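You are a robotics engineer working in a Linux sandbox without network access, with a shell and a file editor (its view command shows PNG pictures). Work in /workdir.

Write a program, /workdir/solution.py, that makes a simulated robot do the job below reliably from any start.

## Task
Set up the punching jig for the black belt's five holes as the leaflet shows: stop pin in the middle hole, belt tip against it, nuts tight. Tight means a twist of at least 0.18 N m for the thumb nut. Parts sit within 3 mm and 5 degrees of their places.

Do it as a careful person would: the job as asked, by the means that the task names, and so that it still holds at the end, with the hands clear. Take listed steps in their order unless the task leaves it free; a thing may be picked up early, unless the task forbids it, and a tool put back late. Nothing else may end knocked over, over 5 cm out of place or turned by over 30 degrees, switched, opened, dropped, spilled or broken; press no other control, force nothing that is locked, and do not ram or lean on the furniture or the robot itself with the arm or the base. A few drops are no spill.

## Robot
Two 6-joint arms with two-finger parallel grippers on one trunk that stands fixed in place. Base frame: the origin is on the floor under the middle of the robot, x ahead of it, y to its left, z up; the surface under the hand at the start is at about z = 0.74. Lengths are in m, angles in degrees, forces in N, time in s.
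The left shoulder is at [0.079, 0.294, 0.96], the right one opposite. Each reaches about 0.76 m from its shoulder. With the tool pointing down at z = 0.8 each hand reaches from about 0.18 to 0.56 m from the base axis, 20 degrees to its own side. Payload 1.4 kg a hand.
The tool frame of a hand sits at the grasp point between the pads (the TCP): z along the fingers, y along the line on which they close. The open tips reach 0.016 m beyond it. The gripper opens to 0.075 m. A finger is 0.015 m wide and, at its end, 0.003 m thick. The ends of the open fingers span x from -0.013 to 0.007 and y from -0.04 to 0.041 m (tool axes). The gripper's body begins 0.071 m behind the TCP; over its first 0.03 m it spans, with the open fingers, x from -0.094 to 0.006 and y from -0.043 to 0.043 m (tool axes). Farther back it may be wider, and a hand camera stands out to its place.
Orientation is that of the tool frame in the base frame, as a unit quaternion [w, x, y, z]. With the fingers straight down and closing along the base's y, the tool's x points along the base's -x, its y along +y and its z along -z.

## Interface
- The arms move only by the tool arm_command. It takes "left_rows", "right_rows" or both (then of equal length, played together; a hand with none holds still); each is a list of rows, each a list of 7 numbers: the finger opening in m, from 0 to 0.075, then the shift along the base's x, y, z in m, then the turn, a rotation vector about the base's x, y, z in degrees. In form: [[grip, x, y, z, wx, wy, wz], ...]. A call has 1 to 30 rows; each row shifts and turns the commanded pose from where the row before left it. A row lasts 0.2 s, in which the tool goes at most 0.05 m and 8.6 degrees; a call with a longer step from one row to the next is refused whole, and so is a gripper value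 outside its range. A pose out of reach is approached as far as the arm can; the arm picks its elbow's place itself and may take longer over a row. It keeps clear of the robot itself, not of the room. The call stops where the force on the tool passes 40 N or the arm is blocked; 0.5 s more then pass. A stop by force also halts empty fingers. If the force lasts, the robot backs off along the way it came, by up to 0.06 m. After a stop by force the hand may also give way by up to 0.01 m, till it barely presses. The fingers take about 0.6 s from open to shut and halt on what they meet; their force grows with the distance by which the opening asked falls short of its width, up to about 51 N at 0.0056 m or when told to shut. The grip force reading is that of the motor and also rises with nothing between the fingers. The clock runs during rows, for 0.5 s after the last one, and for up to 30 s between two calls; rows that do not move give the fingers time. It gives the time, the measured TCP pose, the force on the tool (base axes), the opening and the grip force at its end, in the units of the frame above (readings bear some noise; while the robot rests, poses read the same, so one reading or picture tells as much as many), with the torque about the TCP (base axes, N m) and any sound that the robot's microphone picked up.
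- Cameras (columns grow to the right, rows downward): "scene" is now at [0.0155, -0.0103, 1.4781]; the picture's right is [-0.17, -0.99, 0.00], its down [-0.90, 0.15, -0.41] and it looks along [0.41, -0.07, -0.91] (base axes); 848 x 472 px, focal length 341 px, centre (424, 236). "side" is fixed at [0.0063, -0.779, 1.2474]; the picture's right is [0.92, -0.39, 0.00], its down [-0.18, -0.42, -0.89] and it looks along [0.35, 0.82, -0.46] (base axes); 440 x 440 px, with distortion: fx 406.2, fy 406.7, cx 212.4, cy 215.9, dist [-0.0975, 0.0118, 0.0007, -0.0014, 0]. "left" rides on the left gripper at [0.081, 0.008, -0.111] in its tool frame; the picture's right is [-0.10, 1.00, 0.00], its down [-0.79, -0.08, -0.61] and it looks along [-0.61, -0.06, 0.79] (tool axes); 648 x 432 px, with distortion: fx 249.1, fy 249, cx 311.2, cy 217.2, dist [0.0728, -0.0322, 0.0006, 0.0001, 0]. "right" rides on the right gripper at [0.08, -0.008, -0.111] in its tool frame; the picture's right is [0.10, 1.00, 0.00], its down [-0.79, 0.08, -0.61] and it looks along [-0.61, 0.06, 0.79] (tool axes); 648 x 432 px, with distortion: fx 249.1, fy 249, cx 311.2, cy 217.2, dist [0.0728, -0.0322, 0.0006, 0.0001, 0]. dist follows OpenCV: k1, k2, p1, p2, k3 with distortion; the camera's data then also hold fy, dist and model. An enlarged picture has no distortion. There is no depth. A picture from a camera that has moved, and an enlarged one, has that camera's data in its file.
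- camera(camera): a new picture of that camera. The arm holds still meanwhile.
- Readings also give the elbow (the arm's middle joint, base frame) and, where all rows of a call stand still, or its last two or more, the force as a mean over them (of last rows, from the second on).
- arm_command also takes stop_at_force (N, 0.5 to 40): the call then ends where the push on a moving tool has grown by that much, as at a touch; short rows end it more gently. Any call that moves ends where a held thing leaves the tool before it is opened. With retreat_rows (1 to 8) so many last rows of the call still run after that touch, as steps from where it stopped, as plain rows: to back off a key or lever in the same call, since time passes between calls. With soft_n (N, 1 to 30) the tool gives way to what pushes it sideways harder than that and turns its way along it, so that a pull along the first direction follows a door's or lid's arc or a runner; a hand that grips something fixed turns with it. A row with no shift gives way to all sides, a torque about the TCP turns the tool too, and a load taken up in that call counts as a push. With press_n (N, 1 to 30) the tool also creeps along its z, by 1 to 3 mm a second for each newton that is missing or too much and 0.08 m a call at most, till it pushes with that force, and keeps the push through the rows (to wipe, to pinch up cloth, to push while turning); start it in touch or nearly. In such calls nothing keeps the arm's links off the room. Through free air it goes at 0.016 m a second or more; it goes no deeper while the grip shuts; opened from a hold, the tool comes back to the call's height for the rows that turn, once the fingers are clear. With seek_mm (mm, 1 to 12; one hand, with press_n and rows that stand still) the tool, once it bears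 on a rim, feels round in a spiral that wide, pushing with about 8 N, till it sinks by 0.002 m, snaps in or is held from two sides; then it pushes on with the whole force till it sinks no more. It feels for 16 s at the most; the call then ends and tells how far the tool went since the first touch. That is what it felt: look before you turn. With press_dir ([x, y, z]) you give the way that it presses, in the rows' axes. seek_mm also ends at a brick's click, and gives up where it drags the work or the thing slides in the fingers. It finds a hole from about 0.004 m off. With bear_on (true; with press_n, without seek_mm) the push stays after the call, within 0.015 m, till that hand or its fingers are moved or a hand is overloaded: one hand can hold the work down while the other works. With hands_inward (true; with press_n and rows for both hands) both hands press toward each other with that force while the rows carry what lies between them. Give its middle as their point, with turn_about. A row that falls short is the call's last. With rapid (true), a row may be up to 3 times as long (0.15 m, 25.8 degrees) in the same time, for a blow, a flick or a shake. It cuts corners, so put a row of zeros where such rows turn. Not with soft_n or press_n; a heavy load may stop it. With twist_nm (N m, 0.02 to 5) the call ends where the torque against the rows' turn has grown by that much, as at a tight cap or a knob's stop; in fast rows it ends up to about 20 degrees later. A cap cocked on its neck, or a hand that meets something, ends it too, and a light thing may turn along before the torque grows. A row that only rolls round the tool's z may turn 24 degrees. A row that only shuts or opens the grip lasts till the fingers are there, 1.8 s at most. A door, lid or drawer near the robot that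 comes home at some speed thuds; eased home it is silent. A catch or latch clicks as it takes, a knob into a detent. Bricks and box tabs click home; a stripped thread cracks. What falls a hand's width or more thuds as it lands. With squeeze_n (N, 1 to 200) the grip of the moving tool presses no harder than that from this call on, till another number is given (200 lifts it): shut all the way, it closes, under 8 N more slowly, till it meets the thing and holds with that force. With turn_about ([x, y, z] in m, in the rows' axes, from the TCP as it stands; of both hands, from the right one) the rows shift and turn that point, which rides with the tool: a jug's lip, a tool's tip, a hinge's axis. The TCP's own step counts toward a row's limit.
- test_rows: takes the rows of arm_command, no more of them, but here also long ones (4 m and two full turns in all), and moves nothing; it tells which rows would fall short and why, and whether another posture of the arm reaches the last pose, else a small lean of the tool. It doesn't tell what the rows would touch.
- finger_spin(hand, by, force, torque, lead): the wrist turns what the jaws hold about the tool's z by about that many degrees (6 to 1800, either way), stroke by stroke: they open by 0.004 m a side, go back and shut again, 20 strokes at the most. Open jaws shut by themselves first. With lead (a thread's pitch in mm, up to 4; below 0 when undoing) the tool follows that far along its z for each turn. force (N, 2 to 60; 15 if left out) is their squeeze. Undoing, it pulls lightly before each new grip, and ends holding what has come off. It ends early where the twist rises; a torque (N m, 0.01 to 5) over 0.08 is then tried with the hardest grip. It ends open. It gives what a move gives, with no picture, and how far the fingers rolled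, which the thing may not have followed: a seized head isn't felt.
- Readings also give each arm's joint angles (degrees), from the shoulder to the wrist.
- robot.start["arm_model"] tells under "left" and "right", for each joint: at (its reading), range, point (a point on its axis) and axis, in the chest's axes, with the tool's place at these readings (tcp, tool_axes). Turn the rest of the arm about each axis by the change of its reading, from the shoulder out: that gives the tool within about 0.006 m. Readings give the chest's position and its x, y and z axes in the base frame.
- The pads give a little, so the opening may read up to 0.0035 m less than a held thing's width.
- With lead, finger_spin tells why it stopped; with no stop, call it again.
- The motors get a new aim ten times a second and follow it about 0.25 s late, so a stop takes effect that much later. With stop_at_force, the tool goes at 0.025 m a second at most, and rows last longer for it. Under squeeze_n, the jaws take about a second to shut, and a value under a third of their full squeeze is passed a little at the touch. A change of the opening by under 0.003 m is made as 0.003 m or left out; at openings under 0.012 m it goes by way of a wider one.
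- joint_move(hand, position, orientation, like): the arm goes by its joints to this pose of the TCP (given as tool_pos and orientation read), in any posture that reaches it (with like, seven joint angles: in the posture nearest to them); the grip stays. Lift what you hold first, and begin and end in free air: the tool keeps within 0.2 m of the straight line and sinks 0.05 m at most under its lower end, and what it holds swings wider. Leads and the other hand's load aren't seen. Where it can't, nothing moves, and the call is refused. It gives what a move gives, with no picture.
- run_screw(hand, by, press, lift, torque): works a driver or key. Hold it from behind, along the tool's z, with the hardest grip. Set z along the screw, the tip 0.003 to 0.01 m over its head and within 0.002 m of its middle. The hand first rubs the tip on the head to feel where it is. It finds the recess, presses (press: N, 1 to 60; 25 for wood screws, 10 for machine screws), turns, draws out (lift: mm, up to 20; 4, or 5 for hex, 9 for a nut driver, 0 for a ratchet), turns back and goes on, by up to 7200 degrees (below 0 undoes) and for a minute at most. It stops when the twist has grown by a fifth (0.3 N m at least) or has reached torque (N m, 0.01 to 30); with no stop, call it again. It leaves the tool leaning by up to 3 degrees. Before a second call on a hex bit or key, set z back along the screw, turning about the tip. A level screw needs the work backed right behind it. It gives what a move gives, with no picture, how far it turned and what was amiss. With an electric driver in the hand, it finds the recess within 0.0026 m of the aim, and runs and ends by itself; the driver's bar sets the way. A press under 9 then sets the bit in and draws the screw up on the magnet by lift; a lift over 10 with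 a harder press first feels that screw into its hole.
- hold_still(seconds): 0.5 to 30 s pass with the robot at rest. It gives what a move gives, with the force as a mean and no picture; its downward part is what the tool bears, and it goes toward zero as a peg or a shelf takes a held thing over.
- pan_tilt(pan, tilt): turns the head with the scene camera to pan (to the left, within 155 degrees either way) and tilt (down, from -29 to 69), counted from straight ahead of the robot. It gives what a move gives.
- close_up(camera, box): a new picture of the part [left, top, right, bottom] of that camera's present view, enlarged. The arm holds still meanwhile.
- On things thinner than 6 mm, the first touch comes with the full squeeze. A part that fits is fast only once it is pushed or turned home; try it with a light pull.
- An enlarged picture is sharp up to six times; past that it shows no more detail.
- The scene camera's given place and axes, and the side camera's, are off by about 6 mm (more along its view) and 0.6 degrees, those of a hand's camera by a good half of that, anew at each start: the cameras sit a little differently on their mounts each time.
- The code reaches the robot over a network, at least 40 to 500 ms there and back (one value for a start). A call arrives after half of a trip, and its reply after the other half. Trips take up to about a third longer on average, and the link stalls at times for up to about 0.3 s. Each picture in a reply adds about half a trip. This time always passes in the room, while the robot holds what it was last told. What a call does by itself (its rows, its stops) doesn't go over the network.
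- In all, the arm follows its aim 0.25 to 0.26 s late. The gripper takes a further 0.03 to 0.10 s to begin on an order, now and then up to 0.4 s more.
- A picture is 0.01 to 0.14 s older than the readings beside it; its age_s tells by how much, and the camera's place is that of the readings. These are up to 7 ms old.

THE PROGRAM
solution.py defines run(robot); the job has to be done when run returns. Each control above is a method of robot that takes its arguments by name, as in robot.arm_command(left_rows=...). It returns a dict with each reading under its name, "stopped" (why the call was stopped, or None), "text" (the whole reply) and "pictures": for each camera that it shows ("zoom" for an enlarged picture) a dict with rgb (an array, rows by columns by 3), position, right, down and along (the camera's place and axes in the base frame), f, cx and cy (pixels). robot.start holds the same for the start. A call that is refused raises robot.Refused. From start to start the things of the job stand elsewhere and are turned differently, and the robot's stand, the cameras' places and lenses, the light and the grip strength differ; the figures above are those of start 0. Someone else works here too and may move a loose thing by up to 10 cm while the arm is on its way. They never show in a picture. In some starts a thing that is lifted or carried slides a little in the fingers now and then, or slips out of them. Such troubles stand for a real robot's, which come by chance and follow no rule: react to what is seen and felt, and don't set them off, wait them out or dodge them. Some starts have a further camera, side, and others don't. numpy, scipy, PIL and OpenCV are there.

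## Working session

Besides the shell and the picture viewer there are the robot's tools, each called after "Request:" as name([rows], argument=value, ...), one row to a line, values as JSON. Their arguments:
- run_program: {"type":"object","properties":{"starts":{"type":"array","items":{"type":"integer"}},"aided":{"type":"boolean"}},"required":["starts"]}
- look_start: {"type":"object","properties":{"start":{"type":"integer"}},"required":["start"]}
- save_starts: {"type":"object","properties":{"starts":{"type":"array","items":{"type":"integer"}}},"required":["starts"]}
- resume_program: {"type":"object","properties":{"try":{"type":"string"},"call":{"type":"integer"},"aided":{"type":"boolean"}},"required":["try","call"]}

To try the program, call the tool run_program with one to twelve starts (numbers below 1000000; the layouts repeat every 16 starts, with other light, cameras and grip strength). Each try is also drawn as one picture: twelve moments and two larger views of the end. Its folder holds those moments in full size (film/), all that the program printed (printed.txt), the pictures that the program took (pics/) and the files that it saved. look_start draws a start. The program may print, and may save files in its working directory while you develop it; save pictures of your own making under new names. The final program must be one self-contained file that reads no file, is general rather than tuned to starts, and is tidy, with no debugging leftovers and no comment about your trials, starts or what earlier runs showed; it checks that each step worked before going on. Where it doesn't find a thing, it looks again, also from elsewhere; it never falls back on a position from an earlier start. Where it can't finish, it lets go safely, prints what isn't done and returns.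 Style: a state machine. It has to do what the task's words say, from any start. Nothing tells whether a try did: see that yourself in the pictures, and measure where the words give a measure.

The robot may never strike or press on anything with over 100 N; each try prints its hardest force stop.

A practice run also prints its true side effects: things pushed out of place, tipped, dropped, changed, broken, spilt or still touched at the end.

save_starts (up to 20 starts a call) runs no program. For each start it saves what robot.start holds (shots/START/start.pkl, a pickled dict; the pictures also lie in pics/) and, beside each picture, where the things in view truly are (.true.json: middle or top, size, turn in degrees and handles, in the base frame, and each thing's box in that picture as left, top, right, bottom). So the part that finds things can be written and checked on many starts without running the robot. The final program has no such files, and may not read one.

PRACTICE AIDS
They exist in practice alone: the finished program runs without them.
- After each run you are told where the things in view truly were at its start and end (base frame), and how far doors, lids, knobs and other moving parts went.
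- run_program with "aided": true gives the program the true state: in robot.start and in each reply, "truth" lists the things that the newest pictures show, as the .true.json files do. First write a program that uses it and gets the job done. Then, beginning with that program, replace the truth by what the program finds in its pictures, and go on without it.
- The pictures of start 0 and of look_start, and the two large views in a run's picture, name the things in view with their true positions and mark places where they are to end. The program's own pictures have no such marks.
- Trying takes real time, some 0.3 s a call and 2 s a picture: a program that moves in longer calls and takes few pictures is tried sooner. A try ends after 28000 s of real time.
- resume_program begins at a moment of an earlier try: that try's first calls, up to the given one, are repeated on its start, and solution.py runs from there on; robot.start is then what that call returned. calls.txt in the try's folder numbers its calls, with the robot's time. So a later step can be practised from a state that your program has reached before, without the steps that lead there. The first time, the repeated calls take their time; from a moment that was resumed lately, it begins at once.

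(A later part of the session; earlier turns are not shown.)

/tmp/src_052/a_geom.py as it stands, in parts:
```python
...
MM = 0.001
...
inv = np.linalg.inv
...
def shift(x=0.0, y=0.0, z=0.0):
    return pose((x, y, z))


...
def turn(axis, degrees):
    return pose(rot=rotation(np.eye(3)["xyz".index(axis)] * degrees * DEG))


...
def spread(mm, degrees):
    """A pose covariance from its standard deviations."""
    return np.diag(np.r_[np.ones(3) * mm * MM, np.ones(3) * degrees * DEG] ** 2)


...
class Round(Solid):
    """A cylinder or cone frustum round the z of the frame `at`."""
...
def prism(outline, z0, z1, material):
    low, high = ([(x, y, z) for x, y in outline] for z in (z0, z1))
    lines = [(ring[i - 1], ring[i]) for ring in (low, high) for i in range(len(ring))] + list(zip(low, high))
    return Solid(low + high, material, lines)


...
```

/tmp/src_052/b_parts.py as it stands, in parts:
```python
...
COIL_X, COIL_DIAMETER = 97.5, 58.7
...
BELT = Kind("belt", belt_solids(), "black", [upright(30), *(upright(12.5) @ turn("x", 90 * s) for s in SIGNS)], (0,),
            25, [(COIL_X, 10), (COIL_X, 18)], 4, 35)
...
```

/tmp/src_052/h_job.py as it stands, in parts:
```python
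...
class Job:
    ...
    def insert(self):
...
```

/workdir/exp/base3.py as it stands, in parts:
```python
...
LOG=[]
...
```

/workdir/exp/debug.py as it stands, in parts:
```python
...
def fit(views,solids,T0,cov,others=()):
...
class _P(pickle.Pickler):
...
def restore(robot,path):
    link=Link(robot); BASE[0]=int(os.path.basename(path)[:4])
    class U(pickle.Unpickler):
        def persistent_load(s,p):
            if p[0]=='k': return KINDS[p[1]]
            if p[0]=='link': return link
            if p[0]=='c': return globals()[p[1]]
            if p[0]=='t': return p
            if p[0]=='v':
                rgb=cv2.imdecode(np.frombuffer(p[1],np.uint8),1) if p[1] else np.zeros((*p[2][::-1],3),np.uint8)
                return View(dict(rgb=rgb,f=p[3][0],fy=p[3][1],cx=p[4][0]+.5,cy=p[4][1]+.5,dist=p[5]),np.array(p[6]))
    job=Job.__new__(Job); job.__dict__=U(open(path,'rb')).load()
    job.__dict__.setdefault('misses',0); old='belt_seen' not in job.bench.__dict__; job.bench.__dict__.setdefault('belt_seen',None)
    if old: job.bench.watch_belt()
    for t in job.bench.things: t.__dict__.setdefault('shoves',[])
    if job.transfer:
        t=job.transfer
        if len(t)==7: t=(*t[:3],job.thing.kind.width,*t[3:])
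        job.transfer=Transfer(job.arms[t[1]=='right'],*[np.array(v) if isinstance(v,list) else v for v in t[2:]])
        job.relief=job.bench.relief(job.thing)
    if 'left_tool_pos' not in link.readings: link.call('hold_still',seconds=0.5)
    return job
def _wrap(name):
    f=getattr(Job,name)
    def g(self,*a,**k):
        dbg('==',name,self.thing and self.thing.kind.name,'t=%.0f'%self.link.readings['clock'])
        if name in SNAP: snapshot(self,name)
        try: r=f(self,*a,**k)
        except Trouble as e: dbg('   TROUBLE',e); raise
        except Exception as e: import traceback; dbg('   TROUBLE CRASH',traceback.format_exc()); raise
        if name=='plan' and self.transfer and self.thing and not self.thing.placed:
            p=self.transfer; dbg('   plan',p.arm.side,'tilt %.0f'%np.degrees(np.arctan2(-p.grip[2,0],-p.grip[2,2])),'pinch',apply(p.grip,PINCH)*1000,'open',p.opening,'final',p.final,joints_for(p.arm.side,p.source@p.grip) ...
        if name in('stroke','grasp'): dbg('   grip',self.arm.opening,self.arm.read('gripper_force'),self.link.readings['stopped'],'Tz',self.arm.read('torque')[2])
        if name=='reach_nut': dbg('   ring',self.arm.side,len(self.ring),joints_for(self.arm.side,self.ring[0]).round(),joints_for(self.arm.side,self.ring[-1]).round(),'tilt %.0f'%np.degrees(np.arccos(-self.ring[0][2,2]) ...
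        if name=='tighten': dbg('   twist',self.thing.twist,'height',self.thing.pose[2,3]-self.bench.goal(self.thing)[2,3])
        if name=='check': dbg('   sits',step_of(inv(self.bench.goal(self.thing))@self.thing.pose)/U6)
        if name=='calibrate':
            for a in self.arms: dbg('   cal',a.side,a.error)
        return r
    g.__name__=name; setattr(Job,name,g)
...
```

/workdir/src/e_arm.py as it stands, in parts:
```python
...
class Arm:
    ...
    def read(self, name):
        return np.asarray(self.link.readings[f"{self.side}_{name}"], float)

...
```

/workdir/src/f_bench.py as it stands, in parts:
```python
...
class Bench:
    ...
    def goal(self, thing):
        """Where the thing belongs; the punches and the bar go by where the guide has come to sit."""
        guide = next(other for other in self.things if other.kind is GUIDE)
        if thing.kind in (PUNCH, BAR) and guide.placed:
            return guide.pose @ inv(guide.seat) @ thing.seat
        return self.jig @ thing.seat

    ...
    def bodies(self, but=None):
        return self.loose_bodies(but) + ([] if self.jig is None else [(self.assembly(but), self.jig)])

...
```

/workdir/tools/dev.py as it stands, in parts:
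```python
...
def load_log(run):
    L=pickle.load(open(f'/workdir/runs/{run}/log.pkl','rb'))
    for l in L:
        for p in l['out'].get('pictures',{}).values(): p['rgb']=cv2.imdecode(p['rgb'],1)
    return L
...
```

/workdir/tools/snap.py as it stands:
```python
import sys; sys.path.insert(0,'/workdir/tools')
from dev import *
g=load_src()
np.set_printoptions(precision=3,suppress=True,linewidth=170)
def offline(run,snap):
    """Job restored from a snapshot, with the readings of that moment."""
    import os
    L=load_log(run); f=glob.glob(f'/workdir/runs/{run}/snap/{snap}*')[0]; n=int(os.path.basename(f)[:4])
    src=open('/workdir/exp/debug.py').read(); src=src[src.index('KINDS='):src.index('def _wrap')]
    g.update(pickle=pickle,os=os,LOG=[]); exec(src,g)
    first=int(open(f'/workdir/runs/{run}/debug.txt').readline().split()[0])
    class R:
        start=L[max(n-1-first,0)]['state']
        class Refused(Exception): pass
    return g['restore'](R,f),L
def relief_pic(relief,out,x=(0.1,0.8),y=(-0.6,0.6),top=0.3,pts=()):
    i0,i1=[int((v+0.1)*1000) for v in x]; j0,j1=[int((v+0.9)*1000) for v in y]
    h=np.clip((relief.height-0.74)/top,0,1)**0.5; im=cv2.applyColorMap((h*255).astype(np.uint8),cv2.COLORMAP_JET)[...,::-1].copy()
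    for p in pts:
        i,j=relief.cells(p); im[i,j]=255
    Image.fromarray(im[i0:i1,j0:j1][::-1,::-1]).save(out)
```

View /tmp/m.png

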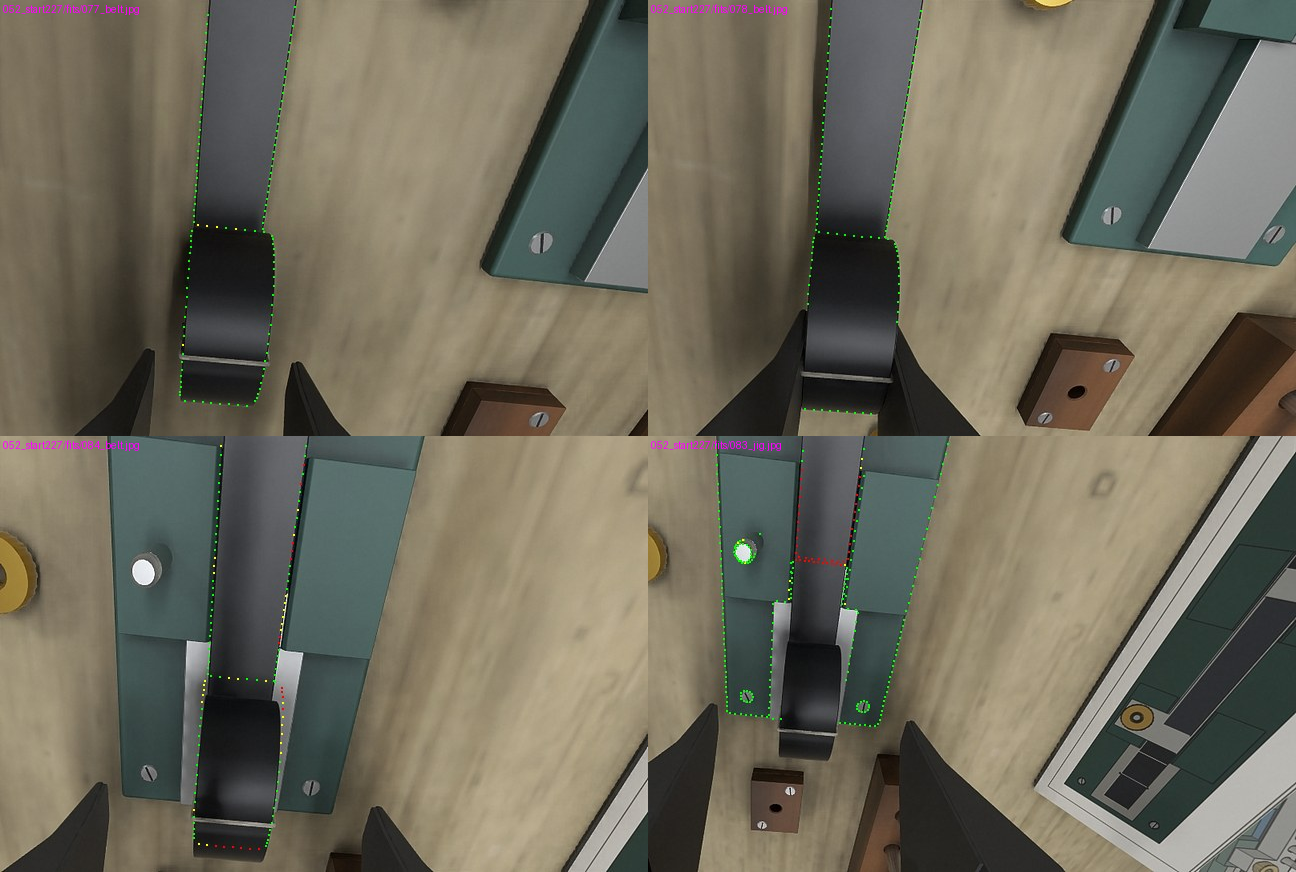

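View /tmp/m2.png

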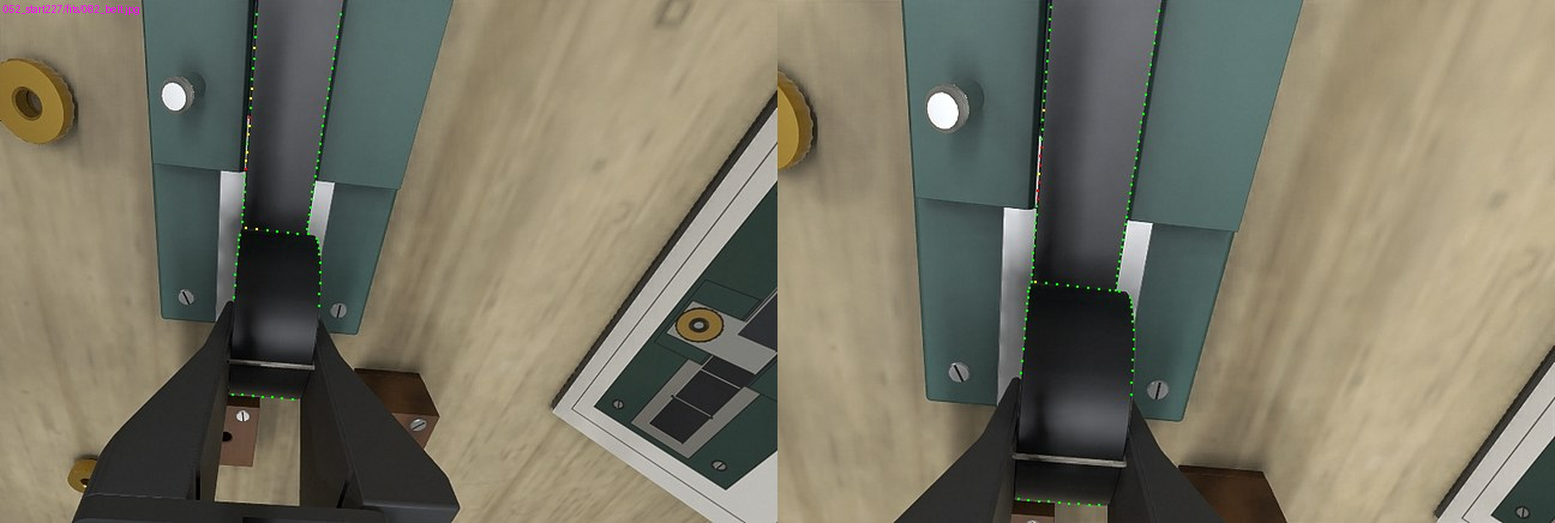

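```bash
cd /workdir && for d in runs/052_start2* runs/045_start2*; do echo -n "$(basename $d) "; grep -A8 "== check belt" $d/debug.txt | grep "H belt\|sits" | awk '{printf "%s ", $0}' | sed 's/  */ /g' | cut -c1-130; grep "S belt" $d/debug.txt | awk -v n=$(grep "== check belt" $d/debug.txt | tail -1 | cut -d' ' -f1) '$1>n{print}' | sed 's/.*belt q/q/; s/\[ */[/' | awk '{printf "%s(%s) ", $1,$4}' | cut -c1-170; echo; done
```

```text
052_start224 316 fit 99 H belt q0.91 109 [ 0.03 2.29 -1.32 0.19 -0.07 -0.24] 316 sits [-1.81 0.08 0. 0. 0. -0.24] 
q0.88(-0.26) q0.88(-0.36) q0.88(-0.3) q0.88(-0.31) q0.88(-0.25) q0.89(-0.34) q0.88(-0.26) q0.88(-0.25) q0.88(-0.32) q0.88(-0.26) q0.87(-0.27) 

052_start225 266 fit 123 H belt q0.69 130 [ 0.17 -0.42 -1.16 0.19 0.23 0.15] 266 sits [0.97 0.24 0. 0. 0. 0.15] 
q0.89(2.48) q0.90(2.49) q0.91(2.48) q0.91(2.45) q0.91(2.46) q0.91(2.47) q0.90(2.44) q0.90(2.44) q0.90(2.42) q0.87(2.45) 

052_start226 212 fit 80 H belt q0.91 122 [ 0.07 -0. -1.03 0.05 -0.04 0.31] 212 sits [-0.54 0.03 0. 0. 0. 0.31] 
q0.88(0.39) q0.89(0.36) q0.88(0.34) q0.87(0.29) q0.87(0.3) q0.87(0.37) q0.87(0.33) q0.87(0.34) q0.87(0.37) q0.87(0.31) q0.86(0.36) q0.86(0.34) 

052_start227 251 fit 84 H belt q0.46 124 [-1.02 -1.63 0.55 -0.07 -0.21 0.33] 251 sits [ 1.91 -0.99 0. 0. 0. 0.33] 
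q0.88(-5.23) q0.91(-5.25) q0.91(-5.25) q0.91(-5.26) q0.91(-5.26) q0.91(-5.27) q0.91(-5.25) q0.91(-5.21) q0.91(-5.19) q0.91(-5.2) q0.91(-5.16) 

052_start228 251 fit 125 H belt q0.86 130 [ 0.22 1.81 -1.16 -0.49 0.13 0.15] 251 sits [-1.22 0.24 0. 0. 0. 0.15] 
q0.85(0.15) q0.86(0.32) q0.87(0.23) q0.86(0.31) q0.86(0.27) q0.86(0.32) q0.87(0.26) q0.86(0.38) q0.87(0.36) q0.87(0.26) q0.87(0.29) 

052_start229 221 fit 78 H belt q0.81 116 [-0.29 1.81 -1.01 -0.47 0. 0.27] 221 sits [-1.31 -0.22 0. 0. 0. 0.27] 
q0.86(-0.63) q0.89(-0.53) q0.89(-0.53) q0.89(-0.54) q0.89(-0.52) q0.89(-0.53) q0.89(-0.55) q0.89(-0.53) q0.89(-0.54) q0.90(-0.56) 

052_start230 283 fit 103 H belt q0.86 130 [-0.24 -0.77 -1.16 0.12 -0.19 0.27] 283 sits [-0.07 -0.32 0. 0. 0. 0.27] 
q0.84(0.31) q0.84(0.45) q0.85(0.55) q0.85(0.39) q0.85(0.45) q0.86(0.4) q0.85(0.39) q0.86(0.51) q0.86(0.43) q0.85(0.33) 

052_start231 303 fit 139 H belt q0.86 120 [ 0.13 0.26 -1.28 -0.09 0. 0.04] 303 sits [0.35 0.19 0. 0. 0. 0.04] 
q0.87(-0.05) q0.86(-0.01) q0.86(0.) q0.87(-0.04) q0.86(0.03) q0.86(0.03) q0.86(0.01) q0.86(0.06) q0.86(0.08) q0.86(0.05) 

052_start232 229 fit 80 H belt q0.78 132 [ 0.32 1.86 -0.8 -0.47 0.05 0.22] 229 sits [-1.45 0.39 0. 0. 0. 0.22] 
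q0.88(-0.21) q0.88(-0.21) q0.88(-0.25) q0.88(-0.2) q0.88(-0.19) q0.88(-0.17) q0.89(-0.23) q0.88(-0.21) q0.89(-0.22) q0.88(-0.17) 

052_start233 217 fit 79 H belt q0.80 125 [ 0.26 2.06 -0.95 -0.25 0.16 0.11] 217 sits [-1.58 0.32 0. 0. 0. 0.11] 
q0.87(-0.24) q0.89(-0.21) q0.89(-0.23) q0.89(-0.25) q0.89(-0.21) q0.89(-0.23) q0.89(-0.25) q0.88(-0.22) q0.89(-0.21) q0.89(-0.23) 

052_start234 259 fit 151 H belt q0.80 142 [-0.05 1.83 -0.4 -0.33 0.11 0.12] 259 sits [-1.55 -0.05 0. 0. 0. 0.12] 
q0.86(-0.44) q0.90(-0.48) q0.90(-0.51) q0.90(-0.5) q0.89(-0.48) q0.88(-0.47) q0.87(-0.46) q0.90(-0.47) q0.90(-0.45) q0.89(-0.42) 

052_start235 359 fit 197 H belt q0.78 118 [ 0.38 1.78 -1.12 -0.22 0.22 0.13] 359 sits [-1.26 0.42 0. 0. 0. 0.13] 
q0.86(0.15) q0.85(0.24) q0.86(0.17) q0.86(0.21) q0.86(0.21) q0.85(0.23) q0.85(0.24) q0.85(0.22) q0.85(0.28) q0.85(0.3) q0.85(0.29) 

045_start209 270 fit 121 H belt q0.69 125 [ 0.04 2.35 -1.22 0.01 -0.13 0.06] 270 sits [-1.72 0.11 0. 0. 0. 0.06] 
q0.87(-0.63) q0.88(-0.6) q0.88(-0.56) q0.88(-0.54) q0.88(-0.54) q0.88(-0.52) q0.88(-0.52) q0.88(-0.57) q0.88(-0.6) q0.88(-0.57) q0.88(-0.56) 

045_start210 216 fit 78 H belt q0.89 125 [ 0.01 -0.05 -1.11 -0.06 -0.03 0.23] 216 sits [-0.55 -0.08 0. 0. 0. 0.23] 
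q0.86(0.72) q0.86(0.73) q0.86(0.75) q0.86(0.64) q0.85(0.64) q0.84(0.66) q0.84(0.67) q0.85(0.66) q0.84(0.68) q0.84(0.65) q0.84(0.68) q0.85(0.64) 

045_start211 225 fit 80 H belt q0.88 123 [ 0.05 -0.51 -1.17 0.38 -0.18 0.18] 225 sits [-0.11 0.01 0. 0. 0. 0.18] 
q0.85(1.2) q0.86(1.18) q0.85(1.13) q0.87(1.17) q0.86(1.16) q0.87(1.16) q0.85(1.15) q0.87(1.18) q0.86(1.19) q0.86(1.2) q0.87(1.21) 

045_start212 240 fit 122 H belt q0.62 128 [-0.14 -0.09 -1.27 -0.21 0.22 -0.01] 240 sits [ 0.71 -0.08 0. 0. 0. -0.01] 
q0.81(1.16) q0.82(1.24) q0.82(1.4) q0.83(1.3) q0.82(1.36) q0.82(1.57) q0.82(1.35) q0.82(1.22) q0.81(1.24) q0.82(1.43) q0.82(1.51) 

045_start213 q0.87(-0.38) q0.08(0.69) q0.28(1.37) q0.08(-1.3) q0.08(-0.44) q0.07(-0.09) q0.28(3.37) q0.34(-0.15) q0.37(0.88) q0.23(3.5) q0.12(0.04) q0.31(7.55) q0.25(1.6) q0.23(4.36) 

045_start214 254 fit 93 H belt q0.88 124 [-0.05 -0.34 -1.47 0.17 -0.11 0.05] 254 sits [-0.43 -0.12 0. 0. 0. 0.05] 
q0.82(0.29) q0.85(0.47) q0.85(0.35) q0.84(0.44) q0.84(0.41) q0.84(0.35) q0.84(0.33) q0.85(0.43) q0.84(0.47) q0.84(0.47) 

045_start215 263 fit 124 H belt q0.81 126 [-0.04 2.22 -1.15 -0. 0.04 0.21] 263 sits [-1.63 0.05 0. 0. 0. 0.21] 
q0.84(-0.18) q0.84(-0.17) q0.86(-0.17) q0.87(-0.18) q0.86(-0.17) q0.86(-0.17) q0.85(-0.18) q0.86(-0.17) q0.86(-0.19) q0.86(-0.16) q0.86(-0.15) 

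045_start218 245 fit 121 H belt q0.73 140 [-0.48 1.92 -0.4 -0.28 0.29 -0.03] 245 sits [-1.66 -0.44 0. 0. 0. -0.03] 
q0.87(-0.47) q0.87(-0.49) q0.86(-0.48) q0.86(-0.47) q0.86(-0.48) q0.86(-0.45) q0.86(-0.46) q0.86(-0.46) q0.86(-0.44) q0.86(-0.47) 

045_start219 298 fit 123 H belt q0.80 140 [ 0.47 1.95 -1.09 -0.52 0.2 0.09] 298 sits [-1.38 0.49 0. 0. 0. 0.1 ] 
q0.91(-0.21) q0.90(-0.19) q0.90(-0.22) q0.90(-0.18) q0.90(-0.16) q0.90(-0.15) q0.92(-0.15) q0.90(-0.14) q0.90(-0.14) q0.90(-0.15) q0.91(-0.14) 

045_start221 248 fit 84 H belt q0.87 132 [ 0.11 1.96 -0.95 -0.37 0.18 -0.11] 248 sits [-1.48 0.14 0. 0. 0. -0.11] 
q0.88(-0.28) q0.87(-0.28) q0.86(-0.28) q0.87(-0.26) q0.87(-0.28) q0.86(-0.26) q0.87(-0.25) q0.87(-0.26) q0.87(-0.25) q0.87(-0.24) 

045_start222 217 fit 82 H belt q0.90 138 [ 0.43 2.01 -0.31 -0.39 -0.02 0.11] 217 sits [-1.7 0.45 0. 0. 0. 0.11] 
q0.89(-0.93) q0.89(-0.97) q0.88(-0.98) q0.88(-1.03) q0.88(-0.98) q0.88(-0.99) q0.88(-0.91) q0.87(-0.96) q0.89(-0.95) q0.89(-0.94) 

045_start223 219 fit 83 H belt q0.90 122 [-0.04 -0.34 -1.59 0.06 0.04 0.39] 219 sits [-0.5 -0.12 0. 0. 0. 0.39] 
q0.87(0.19) q0.84(0.36) q0.85(0.32) q0.85(0.33) q0.85(0.36) q0.85(0.35) q0.85(0.33) q0.85(0.36) 
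```

```bash
cd /workdir && cat > solution.py <<'E'
def run(robot):
    robot.hold_still(seconds=0.5)
E
```

```text
(no output)
```

Request:
resume_program(try="052_start227", call=246)

```text
start 227: the program ran to its end; ended at 333 s after 1 calls; force stops 0; side effects: pj belt is still touched; picture: runs/053_start227/film.png
truly, at the start (base frame, m): punching pad middle [0.473, 0.151, 0.745], turned 93.0 degrees; stop pin middle [0.542, -0.257, 0.754], turned 89.0 degrees; pointed belt blank middle [0.297, -0.201, 0.77], turned -89.0 degrees; punch guide middle [0.3, 0.127, 0.754], turned -125.0 degrees; drive punch middle [0.52, -0.333, 0.782], turned -90.0 degrees; drive punch middle [0.52, -0.369, 0.782], turned -90.0 degrees; drive punch middle [0.52, -0.405, 0.782], turned -90.0 degrees; drive punch middle [0.52, -0.441, 0.782], turned -90.0 degrees; drive punch middle [0.52, -0.477, 0.782], turned -90.0 degrees; striking bar middle [0.56, 0.059, 0.749], turned 61.0 degrees; thumb nut middle [0.354, -0.192, 0.747], turned 102.0 degrees; thumb nut middle [0.34, -0.411, 0.747], turned 119.0 degrees; brass buckle prong middle [0.332, -0.654, 0.751], turned to -0.0 degrees (shut 0.0, open 75.0); leather washer middle [0.335, 0.333, 0.745], turned -90.0 degrees; brass buckle middle [0.337, -0.698, 0.744], turned -84.0 degrees; leather washer middle [0.41, 0.333, 0.745], turned -90.0 degrees
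truly, at the end (base frame, m): punching pad middle [0.445, -0.12, 0.755], turned 90.0 degrees; stop pin middle [0.445, -0.005, 0.765], turned -45.0 degrees; pointed belt blank middle [0.446, -0.14, 0.79], turned -90.0 degrees; punch guide middle [0.3, 0.127, 0.754], turned -125.0 degrees; drive punch middle [0.52, -0.333, 0.782], turned -90.0 degrees; drive punch middle [0.52, -0.369, 0.782], turned -90.0 degrees; drive punch middle [0.52, -0.405, 0.782], turned -90.0 degrees; drive punch middle [0.52, -0.441, 0.782], turned -90.0 degrees; drive punch middle [0.52, -0.477, 0.782], turned -90.0 degrees; striking bar middle [0.56, 0.059, 0.749], turned 61.0 degrees; thumb nut middle [0.354, -0.192, 0.747], turned 102.0 degrees; thumb nut middle [0.34, -0.411, 0.747], turned 119.0 degrees; punching leaflet middle [0.726, -0.117, 0.873], turned -91.0 degrees; leather washer middle [0.335, 0.525, 0.745], turned -90.0 degrees; leather washer middle [0.335, 0.461, 0.745], turned -90.0 degrees; leather washer middle [0.335, 0.397, 0.745], turned -90.0 degrees
truly, parts that move: brass buckle prong turns from 0 (shut) to 75 (open) degrees: -0 at the start, -0 to -0 on the way, -0 at the end
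```

Request:
resume_program(try="052_start227", call=247)

```text
start 227: the program ran to its end; ended at 334 s after 1 calls; force stops 0; side effects: none; picture: runs/054_start227/film.png
truly, at the start (base frame, m): punching pad middle [0.473, 0.151, 0.745], turned 93.0 degrees; stop pin middle [0.542, -0.257, 0.754], turned 89.0 degrees; pointed belt blank middle [0.297, -0.201, 0.77], turned -89.0 degrees; punch guide middle [0.3, 0.127, 0.754], turned -125.0 degrees; drive punch middle [0.52, -0.333, 0.782], turned -90.0 degrees; drive punch middle [0.52, -0.369, 0.782], turned -90.0 degrees; drive punch middle [0.52, -0.405, 0.782], turned -90.0 degrees; drive punch middle [0.52, -0.441, 0.782], turned -90.0 degrees; drive punch middle [0.52, -0.477, 0.782], turned -90.0 degrees; striking bar middle [0.56, 0.059, 0.749], turned 61.0 degrees; thumb nut middle [0.354, -0.192, 0.747], turned 102.0 degrees; thumb nut middle [0.34, -0.411, 0.747], turned 119.0 degrees; brass buckle prong middle [0.332, -0.654, 0.751], turned to -0.0 degrees (shut 0.0, open 75.0); leather washer middle [0.335, 0.333, 0.745], turned -90.0 degrees; brass buckle middle [0.337, -0.698, 0.744], turned -84.0 degrees; leather washer middle [0.41, 0.333, 0.745], turned -90.0 degrees
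truly, at the end (base frame, m): stop pin middle [0.445, -0.006, 0.765], turned -46.0 degrees; pointed belt blank middle [0.445, -0.148, 0.79], turned -90.0 degrees; punch guide middle [0.3, 0.127, 0.754], turned -125.0 degrees; drive punch middle [0.52, -0.405, 0.782], turned -90.0 degrees; drive punch middle [0.52, -0.441, 0.782], turned -90.0 degrees; drive punch middle [0.52, -0.477, 0.782], turned -90.0 degrees; striking bar middle [0.56, 0.059, 0.749], turned 61.0 degrees; thumb nut middle [0.354, -0.192, 0.747], turned 102.0 degrees; thumb nut middle [0.34, -0.411, 0.747], turned 119.0 degrees; punching leaflet middle [0.726, -0.117, 0.873], turned -91.0 degrees; leather washer middle [0.335, 0.525, 0.745], turned -90.0 degrees; leather washer middle [0.335, 0.461, 0.745], turned -90.0 degrees; leather washer middle [0.335, 0.397, 0.745], turned -90.0 degrees; leather washer middle [0.41, 0.525, 0.745], turned -90.0 degrees; maul bolt middle [0.425, 0.65, 0.803], turned -90.0 degrees; small rawhide disc middle [0.32, 0.77, 0.747], turned -90.0 degrees
truly, parts that move: brass buckle prong turns from 0 (shut) to 75 (open) degrees: -0 at the start, -0 to -0 on the way, -0 at the end
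```

```bash
cd /workdir && python - <<'E'
import sys; sys.path.insert(0,'tools')
from dev import *
np.set_printoptions(precision=4,suppress=True,linewidth=200)
L=load_log('052_start227')
for n in range(234,251):
    l=L[n-1]; s=l['state']; print(n,l.get('name'),s['clock'],np.array(s['right_tool_pos']),np.array(s['right_orientation']),s['right_grip_width'],s['right_ft_force'],s['right_torque'], str(l.get('args'))[:60])
print(L[246]['out']['text'][-300:])
E
```

```text
234 arm_command 319.0 [ 0.4428 -0.2401  0.8098] [-0.013  0.685  0.728  0.011] 0.0248 [-2.5, 0.4, 3.2] [-0.04, -0.07, -0.05] {'right_rows': [[0.0, 2.7209604987477043e-06, -8.61462779833
235 arm_command 320.2 [ 0.4429 -0.2402  0.8095] [-0.011  0.685  0.729  0.01 ] 0.0298 [-0.5, 0.7, 1.0] [0.0, 0.03, 0.01] {'right_rows': [[0.030000000000000002, 0.0, 0.0, 0.0, 0.0, 0
236 arm_command 321.4 [ 0.4433 -0.2408  0.8096] [-0.011  0.685  0.728  0.01 ] 0.0248 [-0.4, -0.3, 0.8] [-0.03, -0.01, 0.02] {'right_rows': [[0.0, 0.0, 0.0, 0.0, 0.0, 0.0, 0.0], [0.0, 0
237 arm_command 322.4 [ 0.443  -0.239   0.8093] [-0.011  0.684  0.729  0.011] 0.0248 [2.5, -0.7, 4.1] [-0.02, -0.1, 0.02] {'right_rows': [[0.0, -1.667446006003992e-05, 0.001506897127
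238 arm_command 323.4 [ 0.4429 -0.2373  0.8094] [-0.01   0.684  0.729  0.011] 0.0248 [-2.2, -1.5, 1.8] [0.03, 0.0, 0.0] {'right_rows': [[0.0, -1.6679743920333667e-05, 0.00150684052
239 arm_command 324.4 [ 0.4429 -0.2359  0.8094] [-0.01   0.684  0.729  0.011] 0.0248 [-1.6, -1.8, 2.1] [0.04, -0.05, 0.02] {'right_rows': [[0.0, -1.6709689296290353e-05, 0.00150677002
240 arm_command 325.4 [ 0.4427 -0.2344  0.8094] [-0.01   0.684  0.729  0.011] 0.0248 [-1.9, -1.6, 0.8] [0.02, -0.05, 0.0] {'right_rows': [[0.0, -1.670935090003489e-05, 0.001506707968
241 arm_command 326.4 [ 0.4428 -0.2334  0.8092] [-0.011  0.684  0.73   0.011] 0.0248 [-1.7, -2.0, 3.8] [0.04, -0.09, 0.03] {'right_rows': [[0.0, -1.6716899792712514e-05, 0.00150664178
242 arm_command 327.5 [ 0.4426 -0.2326  0.8095] [-0.01   0.684  0.729  0.011] 0.0248 [-1.8, -3.2, 2.1] [0.33, -0.04, 0.02] {'right_rows': [[0.0, -1.6683530597860763e-05, 0.00150659259
243 arm_command 328.4 [ 0.4426 -0.2323  0.8092] [-0.01   0.684  0.729  0.01 ] 0.0248 [-1.6, -5.3, 4.1] [0.24, -0.05, 0.0] {'right_rows': [[0.0, -1.6719364683726035e-05, 0.00150656225
244 arm_command 329.5 [ 0.4427 -0.2322  0.8094] [-0.008  0.684  0.73   0.008] 0.0248 [-1.4, -4.7, 4.6] [0.28, -0.06, -0.03] {'right_rows': [[0.0, -1.6719581088953106e-05, 0.00150652402
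245 arm_command 330.5 [ 0.4428 -0.2319  0.8091] [-0.008  0.684  0.73   0.005] 0.0248 [-2.5, -6.3, 4.7] [0.29, -0.07, -0.03] {'right_rows': [[0.0, -1.6766989120065023e-05, 0.00150647684
246 arm_command 331.5 [ 0.4429 -0.2327  0.8091] [-0.008  0.684  0.729  0.006] 0.0248 [0.8, -2.3, 5.2] [-0.08, -0.02, 0.0] {'right_rows': [[0.0, 3.8462683554341126e-05, -0.00345477508
247 arm_command 332.7 [ 0.4421 -0.2317  0.808 ] [-0.01   0.684  0.73   0.005] 0.0298 [-2.1, 0.0, 1.2] [-0.04, 0.05, 0.05] {'right_rows': [[0.030000000000000002, 0.0, 0.0, 0.0, 0.0, 0
248 arm_command 334.5 [ 0.443  -0.232   0.8478] [-0.008  0.684  0.729  0.006] 0.0298 [0.2, -0.4, -0.9] [-0.05, -0.03, -0.01] {'right_rows': [[0.030000000000000002, 3.748091749758431e-06
249 arm_command 335.7 [ 0.4429 -0.231   0.8487] [-0.011  0.686  0.728  0.008] 0.0746 [0.5, -0.8, 0.0] [-0.03, -0.03, 0.01] {'right_rows': [[0.075, 0.0, 0.0, 0.0, 0.0, 0.0, 0.0], [0.07
250 close_up 335.7 [ 0.4429 -0.231   0.8487] [-0.011  0.686  0.728  0.008] 0.0746 [0.5, -0.8, 0.0] [-0.03, -0.03, 0.01] {'camera': 'right', 'box': [200, 0, 634, 289]}
: 0.0
right_joint angles: [3.1, 34.7, 0.0, 100.0, 45.6, 88.8, 89.4]
right_elbow: [0.2301, -0.2909, 1.177]
right joints allow a turn about the tool's z of: [20.0, -220.0]
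chest position: [-0.0, 0.0002, 0.9601]
chest axes: [[1.0, 0.0, 0.0], [0.0, 1.0, 0.0], [0.0, 0.0, 1.0]]
head pan, tilt: [0.0, 56.9]
```

```bash
cd /workdir && cat > /tmp/s1.py <<'E'
import sys,glob,re; sys.path.insert(0,'/workdir/tools')
from dev import *
np.set_printoptions(precision=1,suppress=True,linewidth=200)
for d in sorted(glob.glob('runs/052*')+glob.glob('runs/045*')):
    ls=open(d+'/debug.txt').read().split('\n')
    a=[int(l.split()[0]) for l in ls if '== slide' in l]; b=[int(l.split()[0]) for l in ls if '== release belt' in l]
    if not a: continue
    a,b=a[-1],b[-1]; L=pickle.load(open(d+'/log.pkl','rb')); side='right' if 'right_rows' in L[b-1]['args'] else 'left'
    P=np.array([L[n-1]['state'][side+'_tool_pos'] for n in range(a+2,b+2)])*1e3; F=np.array([L[n-1]['state'][side+'_ft_force'] for n in range(a+2,b+2)])
    y=P[:,1]-P[-3,1]; sits=float([l for l in ls if 'sits' in l and int(l.split()[0])>b][0].split('[')[1].split()[0]); S=float([l for l in ls if 'S belt' in l and int(l.split()[0])>b][0].split('[')[1].split()[1])
    print(d[-3:],side[0],'y',y[-7:],'Fy',F[-7:,1],'Fz',F[-2,2],'dz %.1f'%(P[-1,2]-P[-2,2]),'seen %.1f'%(S-sits))
E
python /tmp/s1.py
```

```text
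209 r y [-5.1 -2.9 -1.5 -0.7  0.  -1.2 -1.4] Fy [-1.6 -1.2 -2.5 -2.6 -4.2 -2.1 -0.6] Fz 2.5 dz -0.4 seen 1.1
210 r y [-1.4 -0.7 -0.5 -0.2  0.  -1.1 -0.1] Fy [-1.  -2.2 -2.5 -5.1 -5.2 -1.  -0.4] Fz 1.7 dz -0.1 seen 1.3
211 r y [-3.  -1.7 -0.9 -0.5  0.  -0.9  0. ] Fy [-1.9 -2.2 -3.3 -4.4 -6.4 -1.7 -1.6] Fz 4.7 dz -0.3 seen 1.3
212 r y [-3.5 -1.8 -0.6 -0.4  0.  -1.3  0.6] Fy [-2.7 -2.5 -2.7 -3.3 -4.4  0.2 -0.5] Fz 5.9 dz -0.6 seen 0.4
214 r y [-1.6 -0.9 -0.7 -0.4  0.  -1.5 -0.3] Fy [-2.  -3.6 -3.9 -3.7 -5.   0.4  0.9] Fz 2.0 dz 0.2 seen 0.7
215 r y [-2.1 -1.2 -0.9 -0.7  0.  -1.6 -1. ] Fy [-2.8 -1.7 -2.4 -4.2 -4.1  1.2 -1.1] Fz 0.6 dz 0.7 seen 1.4
218 r y [-1.5 -1.1 -0.8 -0.5  0.  -1.5  1.4] Fy [-1.3 -2.4 -3.6 -3.2 -5.3  0.  -0.2] Fz 1.1 dz -0.9 seen 1.2
219 r y [-2.6 -1.5 -0.6 -0.2  0.  -0.9  0.5] Fy [-1.3 -1.5 -3.2 -3.5 -3.4 -1.1 -0.6] Fz 0.4 dz -1.8 seen 1.2
221 r y [-2.  -1.6 -0.6 -0.4  0.  -1.2  0.1] Fy [-0.1 -0.1 -2.9 -2.3 -3.8 -1.3  0.4] Fz 3.9 dz -0.2 seen 1.2
222 r y [-2.  -0.8 -0.5 -0.5  0.  -1.2 -0.1] Fy [-2.1 -3.8 -3.5 -4.5 -4.8  0.1 -0.5] Fz 5.4 dz -0.5 seen 0.8
223 r y [-2.1 -1.2 -0.8 -0.3  0.  -1.1 -0.8] Fy [-1.6 -2.2 -3.7 -3.9 -4.5 -1.4 -0.1] Fz 2.1 dz -0.5 seen 0.7
224 r y [-2.8 -1.3 -1.  -0.2  0.  -0.9 -0.5] Fy [-2.5 -1.4 -3.4 -3.3 -3.4 -0.9 -1.1] Fz -0.3 dz 0.3 seen 1.6
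225 r y [-3.9 -2.2 -0.7 -0.5  0.  -0.9 -0.9] Fy [-3.2 -1.7 -2.7 -3.3 -4.3  0.7 -0.4] Fz 6.4 dz -1.4 seen 1.5
226 r y [-1.1 -0.4  0.  -0.1  0.  -0.5 -0.4] Fy [-0.4 -1.3 -3.8 -2.9 -4.3 -1.4  0. ] Fz 0.9 dz 0.0 seen 0.9
227 r y [-1.5 -0.7 -0.4 -0.3  0.  -0.8  0.2] Fy [-2.  -3.2 -5.3 -4.7 -6.3 -2.3  0. ] Fz 5.2 dz -1.1 seen -7.1
228 r y [-3.8 -2.6 -1.5 -0.5  0.  -1.3 -1.1] Fy [-1.1 -2.9 -1.1 -3.1 -3.5  0.2 -0.9] Fz 4.3 dz 0.4 seen 1.4
229 r y [-4.5 -3.2 -2.4 -1.1  0.  -1.1 -1.4] Fy [-1.3 -1.8 -1.8 -1.9 -3.4  0.7 -0.5] Fz 4.5 dz 0.5 seen 0.7
230 r y [-1.7 -1.2 -0.6 -0.3  0.  -1.2 -0.2] Fy [-1.  -1.2 -3.2 -4.5 -5.3 -1.2 -0.5] Fz 2.8 dz -0.6 seen 0.4
231 r y [-3.4 -1.8 -0.8 -0.3  0.  -1.2 -0.5] Fy [-1.4 -1.7 -2.4 -3.2 -4.8  0.7  0. ] Fz 1.4 dz -0.8 seen -0.4
232 r y [-3.1 -1.8 -0.4  0.   0.  -1.2 -0.6] Fy [-1.3 -2.3 -1.8 -2.7 -3.3  1.3  0.7] Fz 3.0 dz -0.3 seen 1.2
233 r y [-2.9 -1.4 -1.  -0.4  0.  -0.6 -0.2] Fy [-2.4 -1.4 -2.6 -3.9 -3.9 -0.1 -0.9] Fz 1.3 dz 0.0 seen 1.3
234 r y [-1.9 -0.9 -0.6 -0.2  0.  -0.6  0.5] Fy [ 0.1 -2.4 -2.6 -3.6 -3.5  0.4  0.1] Fz -0.4 dz -0.5 seen 1.1
235 r y [-2.5 -1.  -0.6 -0.3  0.  -1.7 -1.2] Fy [-2.2 -3.  -2.2 -4.  -4.2  1.   0.8] Fz 1.7 dz -0.5 seen 1.4
```

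```bash
cd /workdir && cat > /tmp/s2.py <<'E'
import sys,glob,re; sys.path.insert(0,'/workdir/tools')
from snap import *
globals().update(g)
def belt(cx,tip):
    half = [(-126+tip, 2.3), (-117.6+tip, 8.2), (-104.6+tip, 12.5), (cx, 12.5)]
    coil = shift(cx * MM, 0, 0.3 * MM) @ turn("x", 90)
    return [prism(half + [(x, -y) for x, y in half[::-1]], -30, -26.6, "black"), Round(0, 0, -12.5, 12.5, COIL_DIAMETER, COIL_DIAMETER, "black", coil)]
for d in sorted(glob.glob('runs/052*')+glob.glob('runs/045*')):
    ls=open(d+'/debug.txt').read().split('\n')
    b=[int(l.split()[0]) for l in ls if '== check belt' in l]
    if not b: continue
    n=[int(l.split()[0]) for l in ls if '== plan' in l and int(l.split()[0])>b[-1]][0]
    f=glob.glob(d+'/snap/%04d_plan*'%n)[0]
    src=open('/workdir/exp/debug.py').read(); src=src[src.index('KINDS='):src.index('def _wrap')]; g.update(pickle=pickle,os=os,LOG=[]); exec(src,g)
    class R: start={'left_tool_pos':0}
    j=g['restore'](R,f); B=j.bench; t=B.things[2]; G=B.goal(t); out=[]
    for S in (BELT.solids,belt(96.6,0),BELT.solids[:1],BELT.solids[1:]):
        oth=B.bodies(t)+([(BELT.solids[1:],G)] if S[0] is BELT.solids[0] and len(S)==1 else [])
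        r=fit(B.tiles,S,G,spread(np.array([3,.7,.3]),.2),oth); out.append('%5.1f q%.2f'%((inv(G)@r.pose)[0,3]*1e3,r.quality))
    print(d[-3:],' | '.join(out))
E
python /tmp/s2.py
```

```text
209  -1.1 q0.87 |  -0.2 q0.87 |   0.4 q0.81 |  -1.0 q0.87
210  -1.3 q0.88 |  -0.4 q0.88 |   0.5 q0.85 |  -1.4 q0.81
211  -1.3 q0.86 |  -0.5 q0.86 |   0.5 q0.79 |  -1.4 q0.84
212  -0.5 q0.81 |  -0.1 q0.87 |   0.7 q0.84 |  -0.5 q0.82
214  -0.7 q0.82 |   0.1 q0.82 |   0.7 q0.81 |  -0.9 q0.85
215  -1.5 q0.85 |  -0.6 q0.84 |   0.4 q0.79 |  -1.4 q0.83
218  -1.1 q0.87 |  -0.2 q0.88 |   0.6 q0.83 |  -1.2 q0.84
219  -1.2 q0.91 |  -0.3 q0.91 |  -0.0 q0.88 |  -1.1 q0.89
221  -1.1 q0.88 |  -0.3 q0.87 |   0.2 q0.83 |  -1.2 q0.83
222  -0.7 q0.89 |   0.1 q0.88 |  -0.0 q0.87 |  -0.7 q0.88
223  -0.8 q0.86 |   0.1 q0.86 |   0.3 q0.80 |  -0.8 q0.85
224  -1.5 q0.88 |  -0.6 q0.88 |   0.6 q0.87 |  -1.5 q0.85
225  -1.5 q0.89 |  -0.7 q0.89 |  -0.3 q0.82 |  -1.5 q0.86
226  -1.0 q0.87 |  -0.1 q0.89 |   0.0 q0.83 |  -1.0 q0.83
227   7.1 q0.84 |   8.0 q0.84 |   1.5 q0.75 |   7.1 q0.85
228  -1.4 q0.85 |  -0.6 q0.85 |   0.7 q0.81 |  -1.3 q0.84
229  -0.7 q0.87 |   0.1 q0.86 |  -0.3 q0.83 |  -0.7 q0.88
230  -0.4 q0.85 |   0.4 q0.85 |   0.6 q0.82 |  -0.4 q0.88
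231   0.4 q0.86 |   1.2 q0.87 |   1.7 q0.88 |   0.4 q0.83
232  -0.9 q0.85 |  -0.4 q0.89 |   0.1 q0.83 |  -0.7 q0.84
233  -1.3 q0.87 |  -0.5 q0.87 |   0.1 q0.79 |  -1.3 q0.87
234  -1.1 q0.86 |  -0.2 q0.86 |  -0.0 q0.83 |  -1.1 q0.88
235  -1.4 q0.86 |  -0.6 q0.86 |   0.8 q0.85 |  -1.4 q0.83
```

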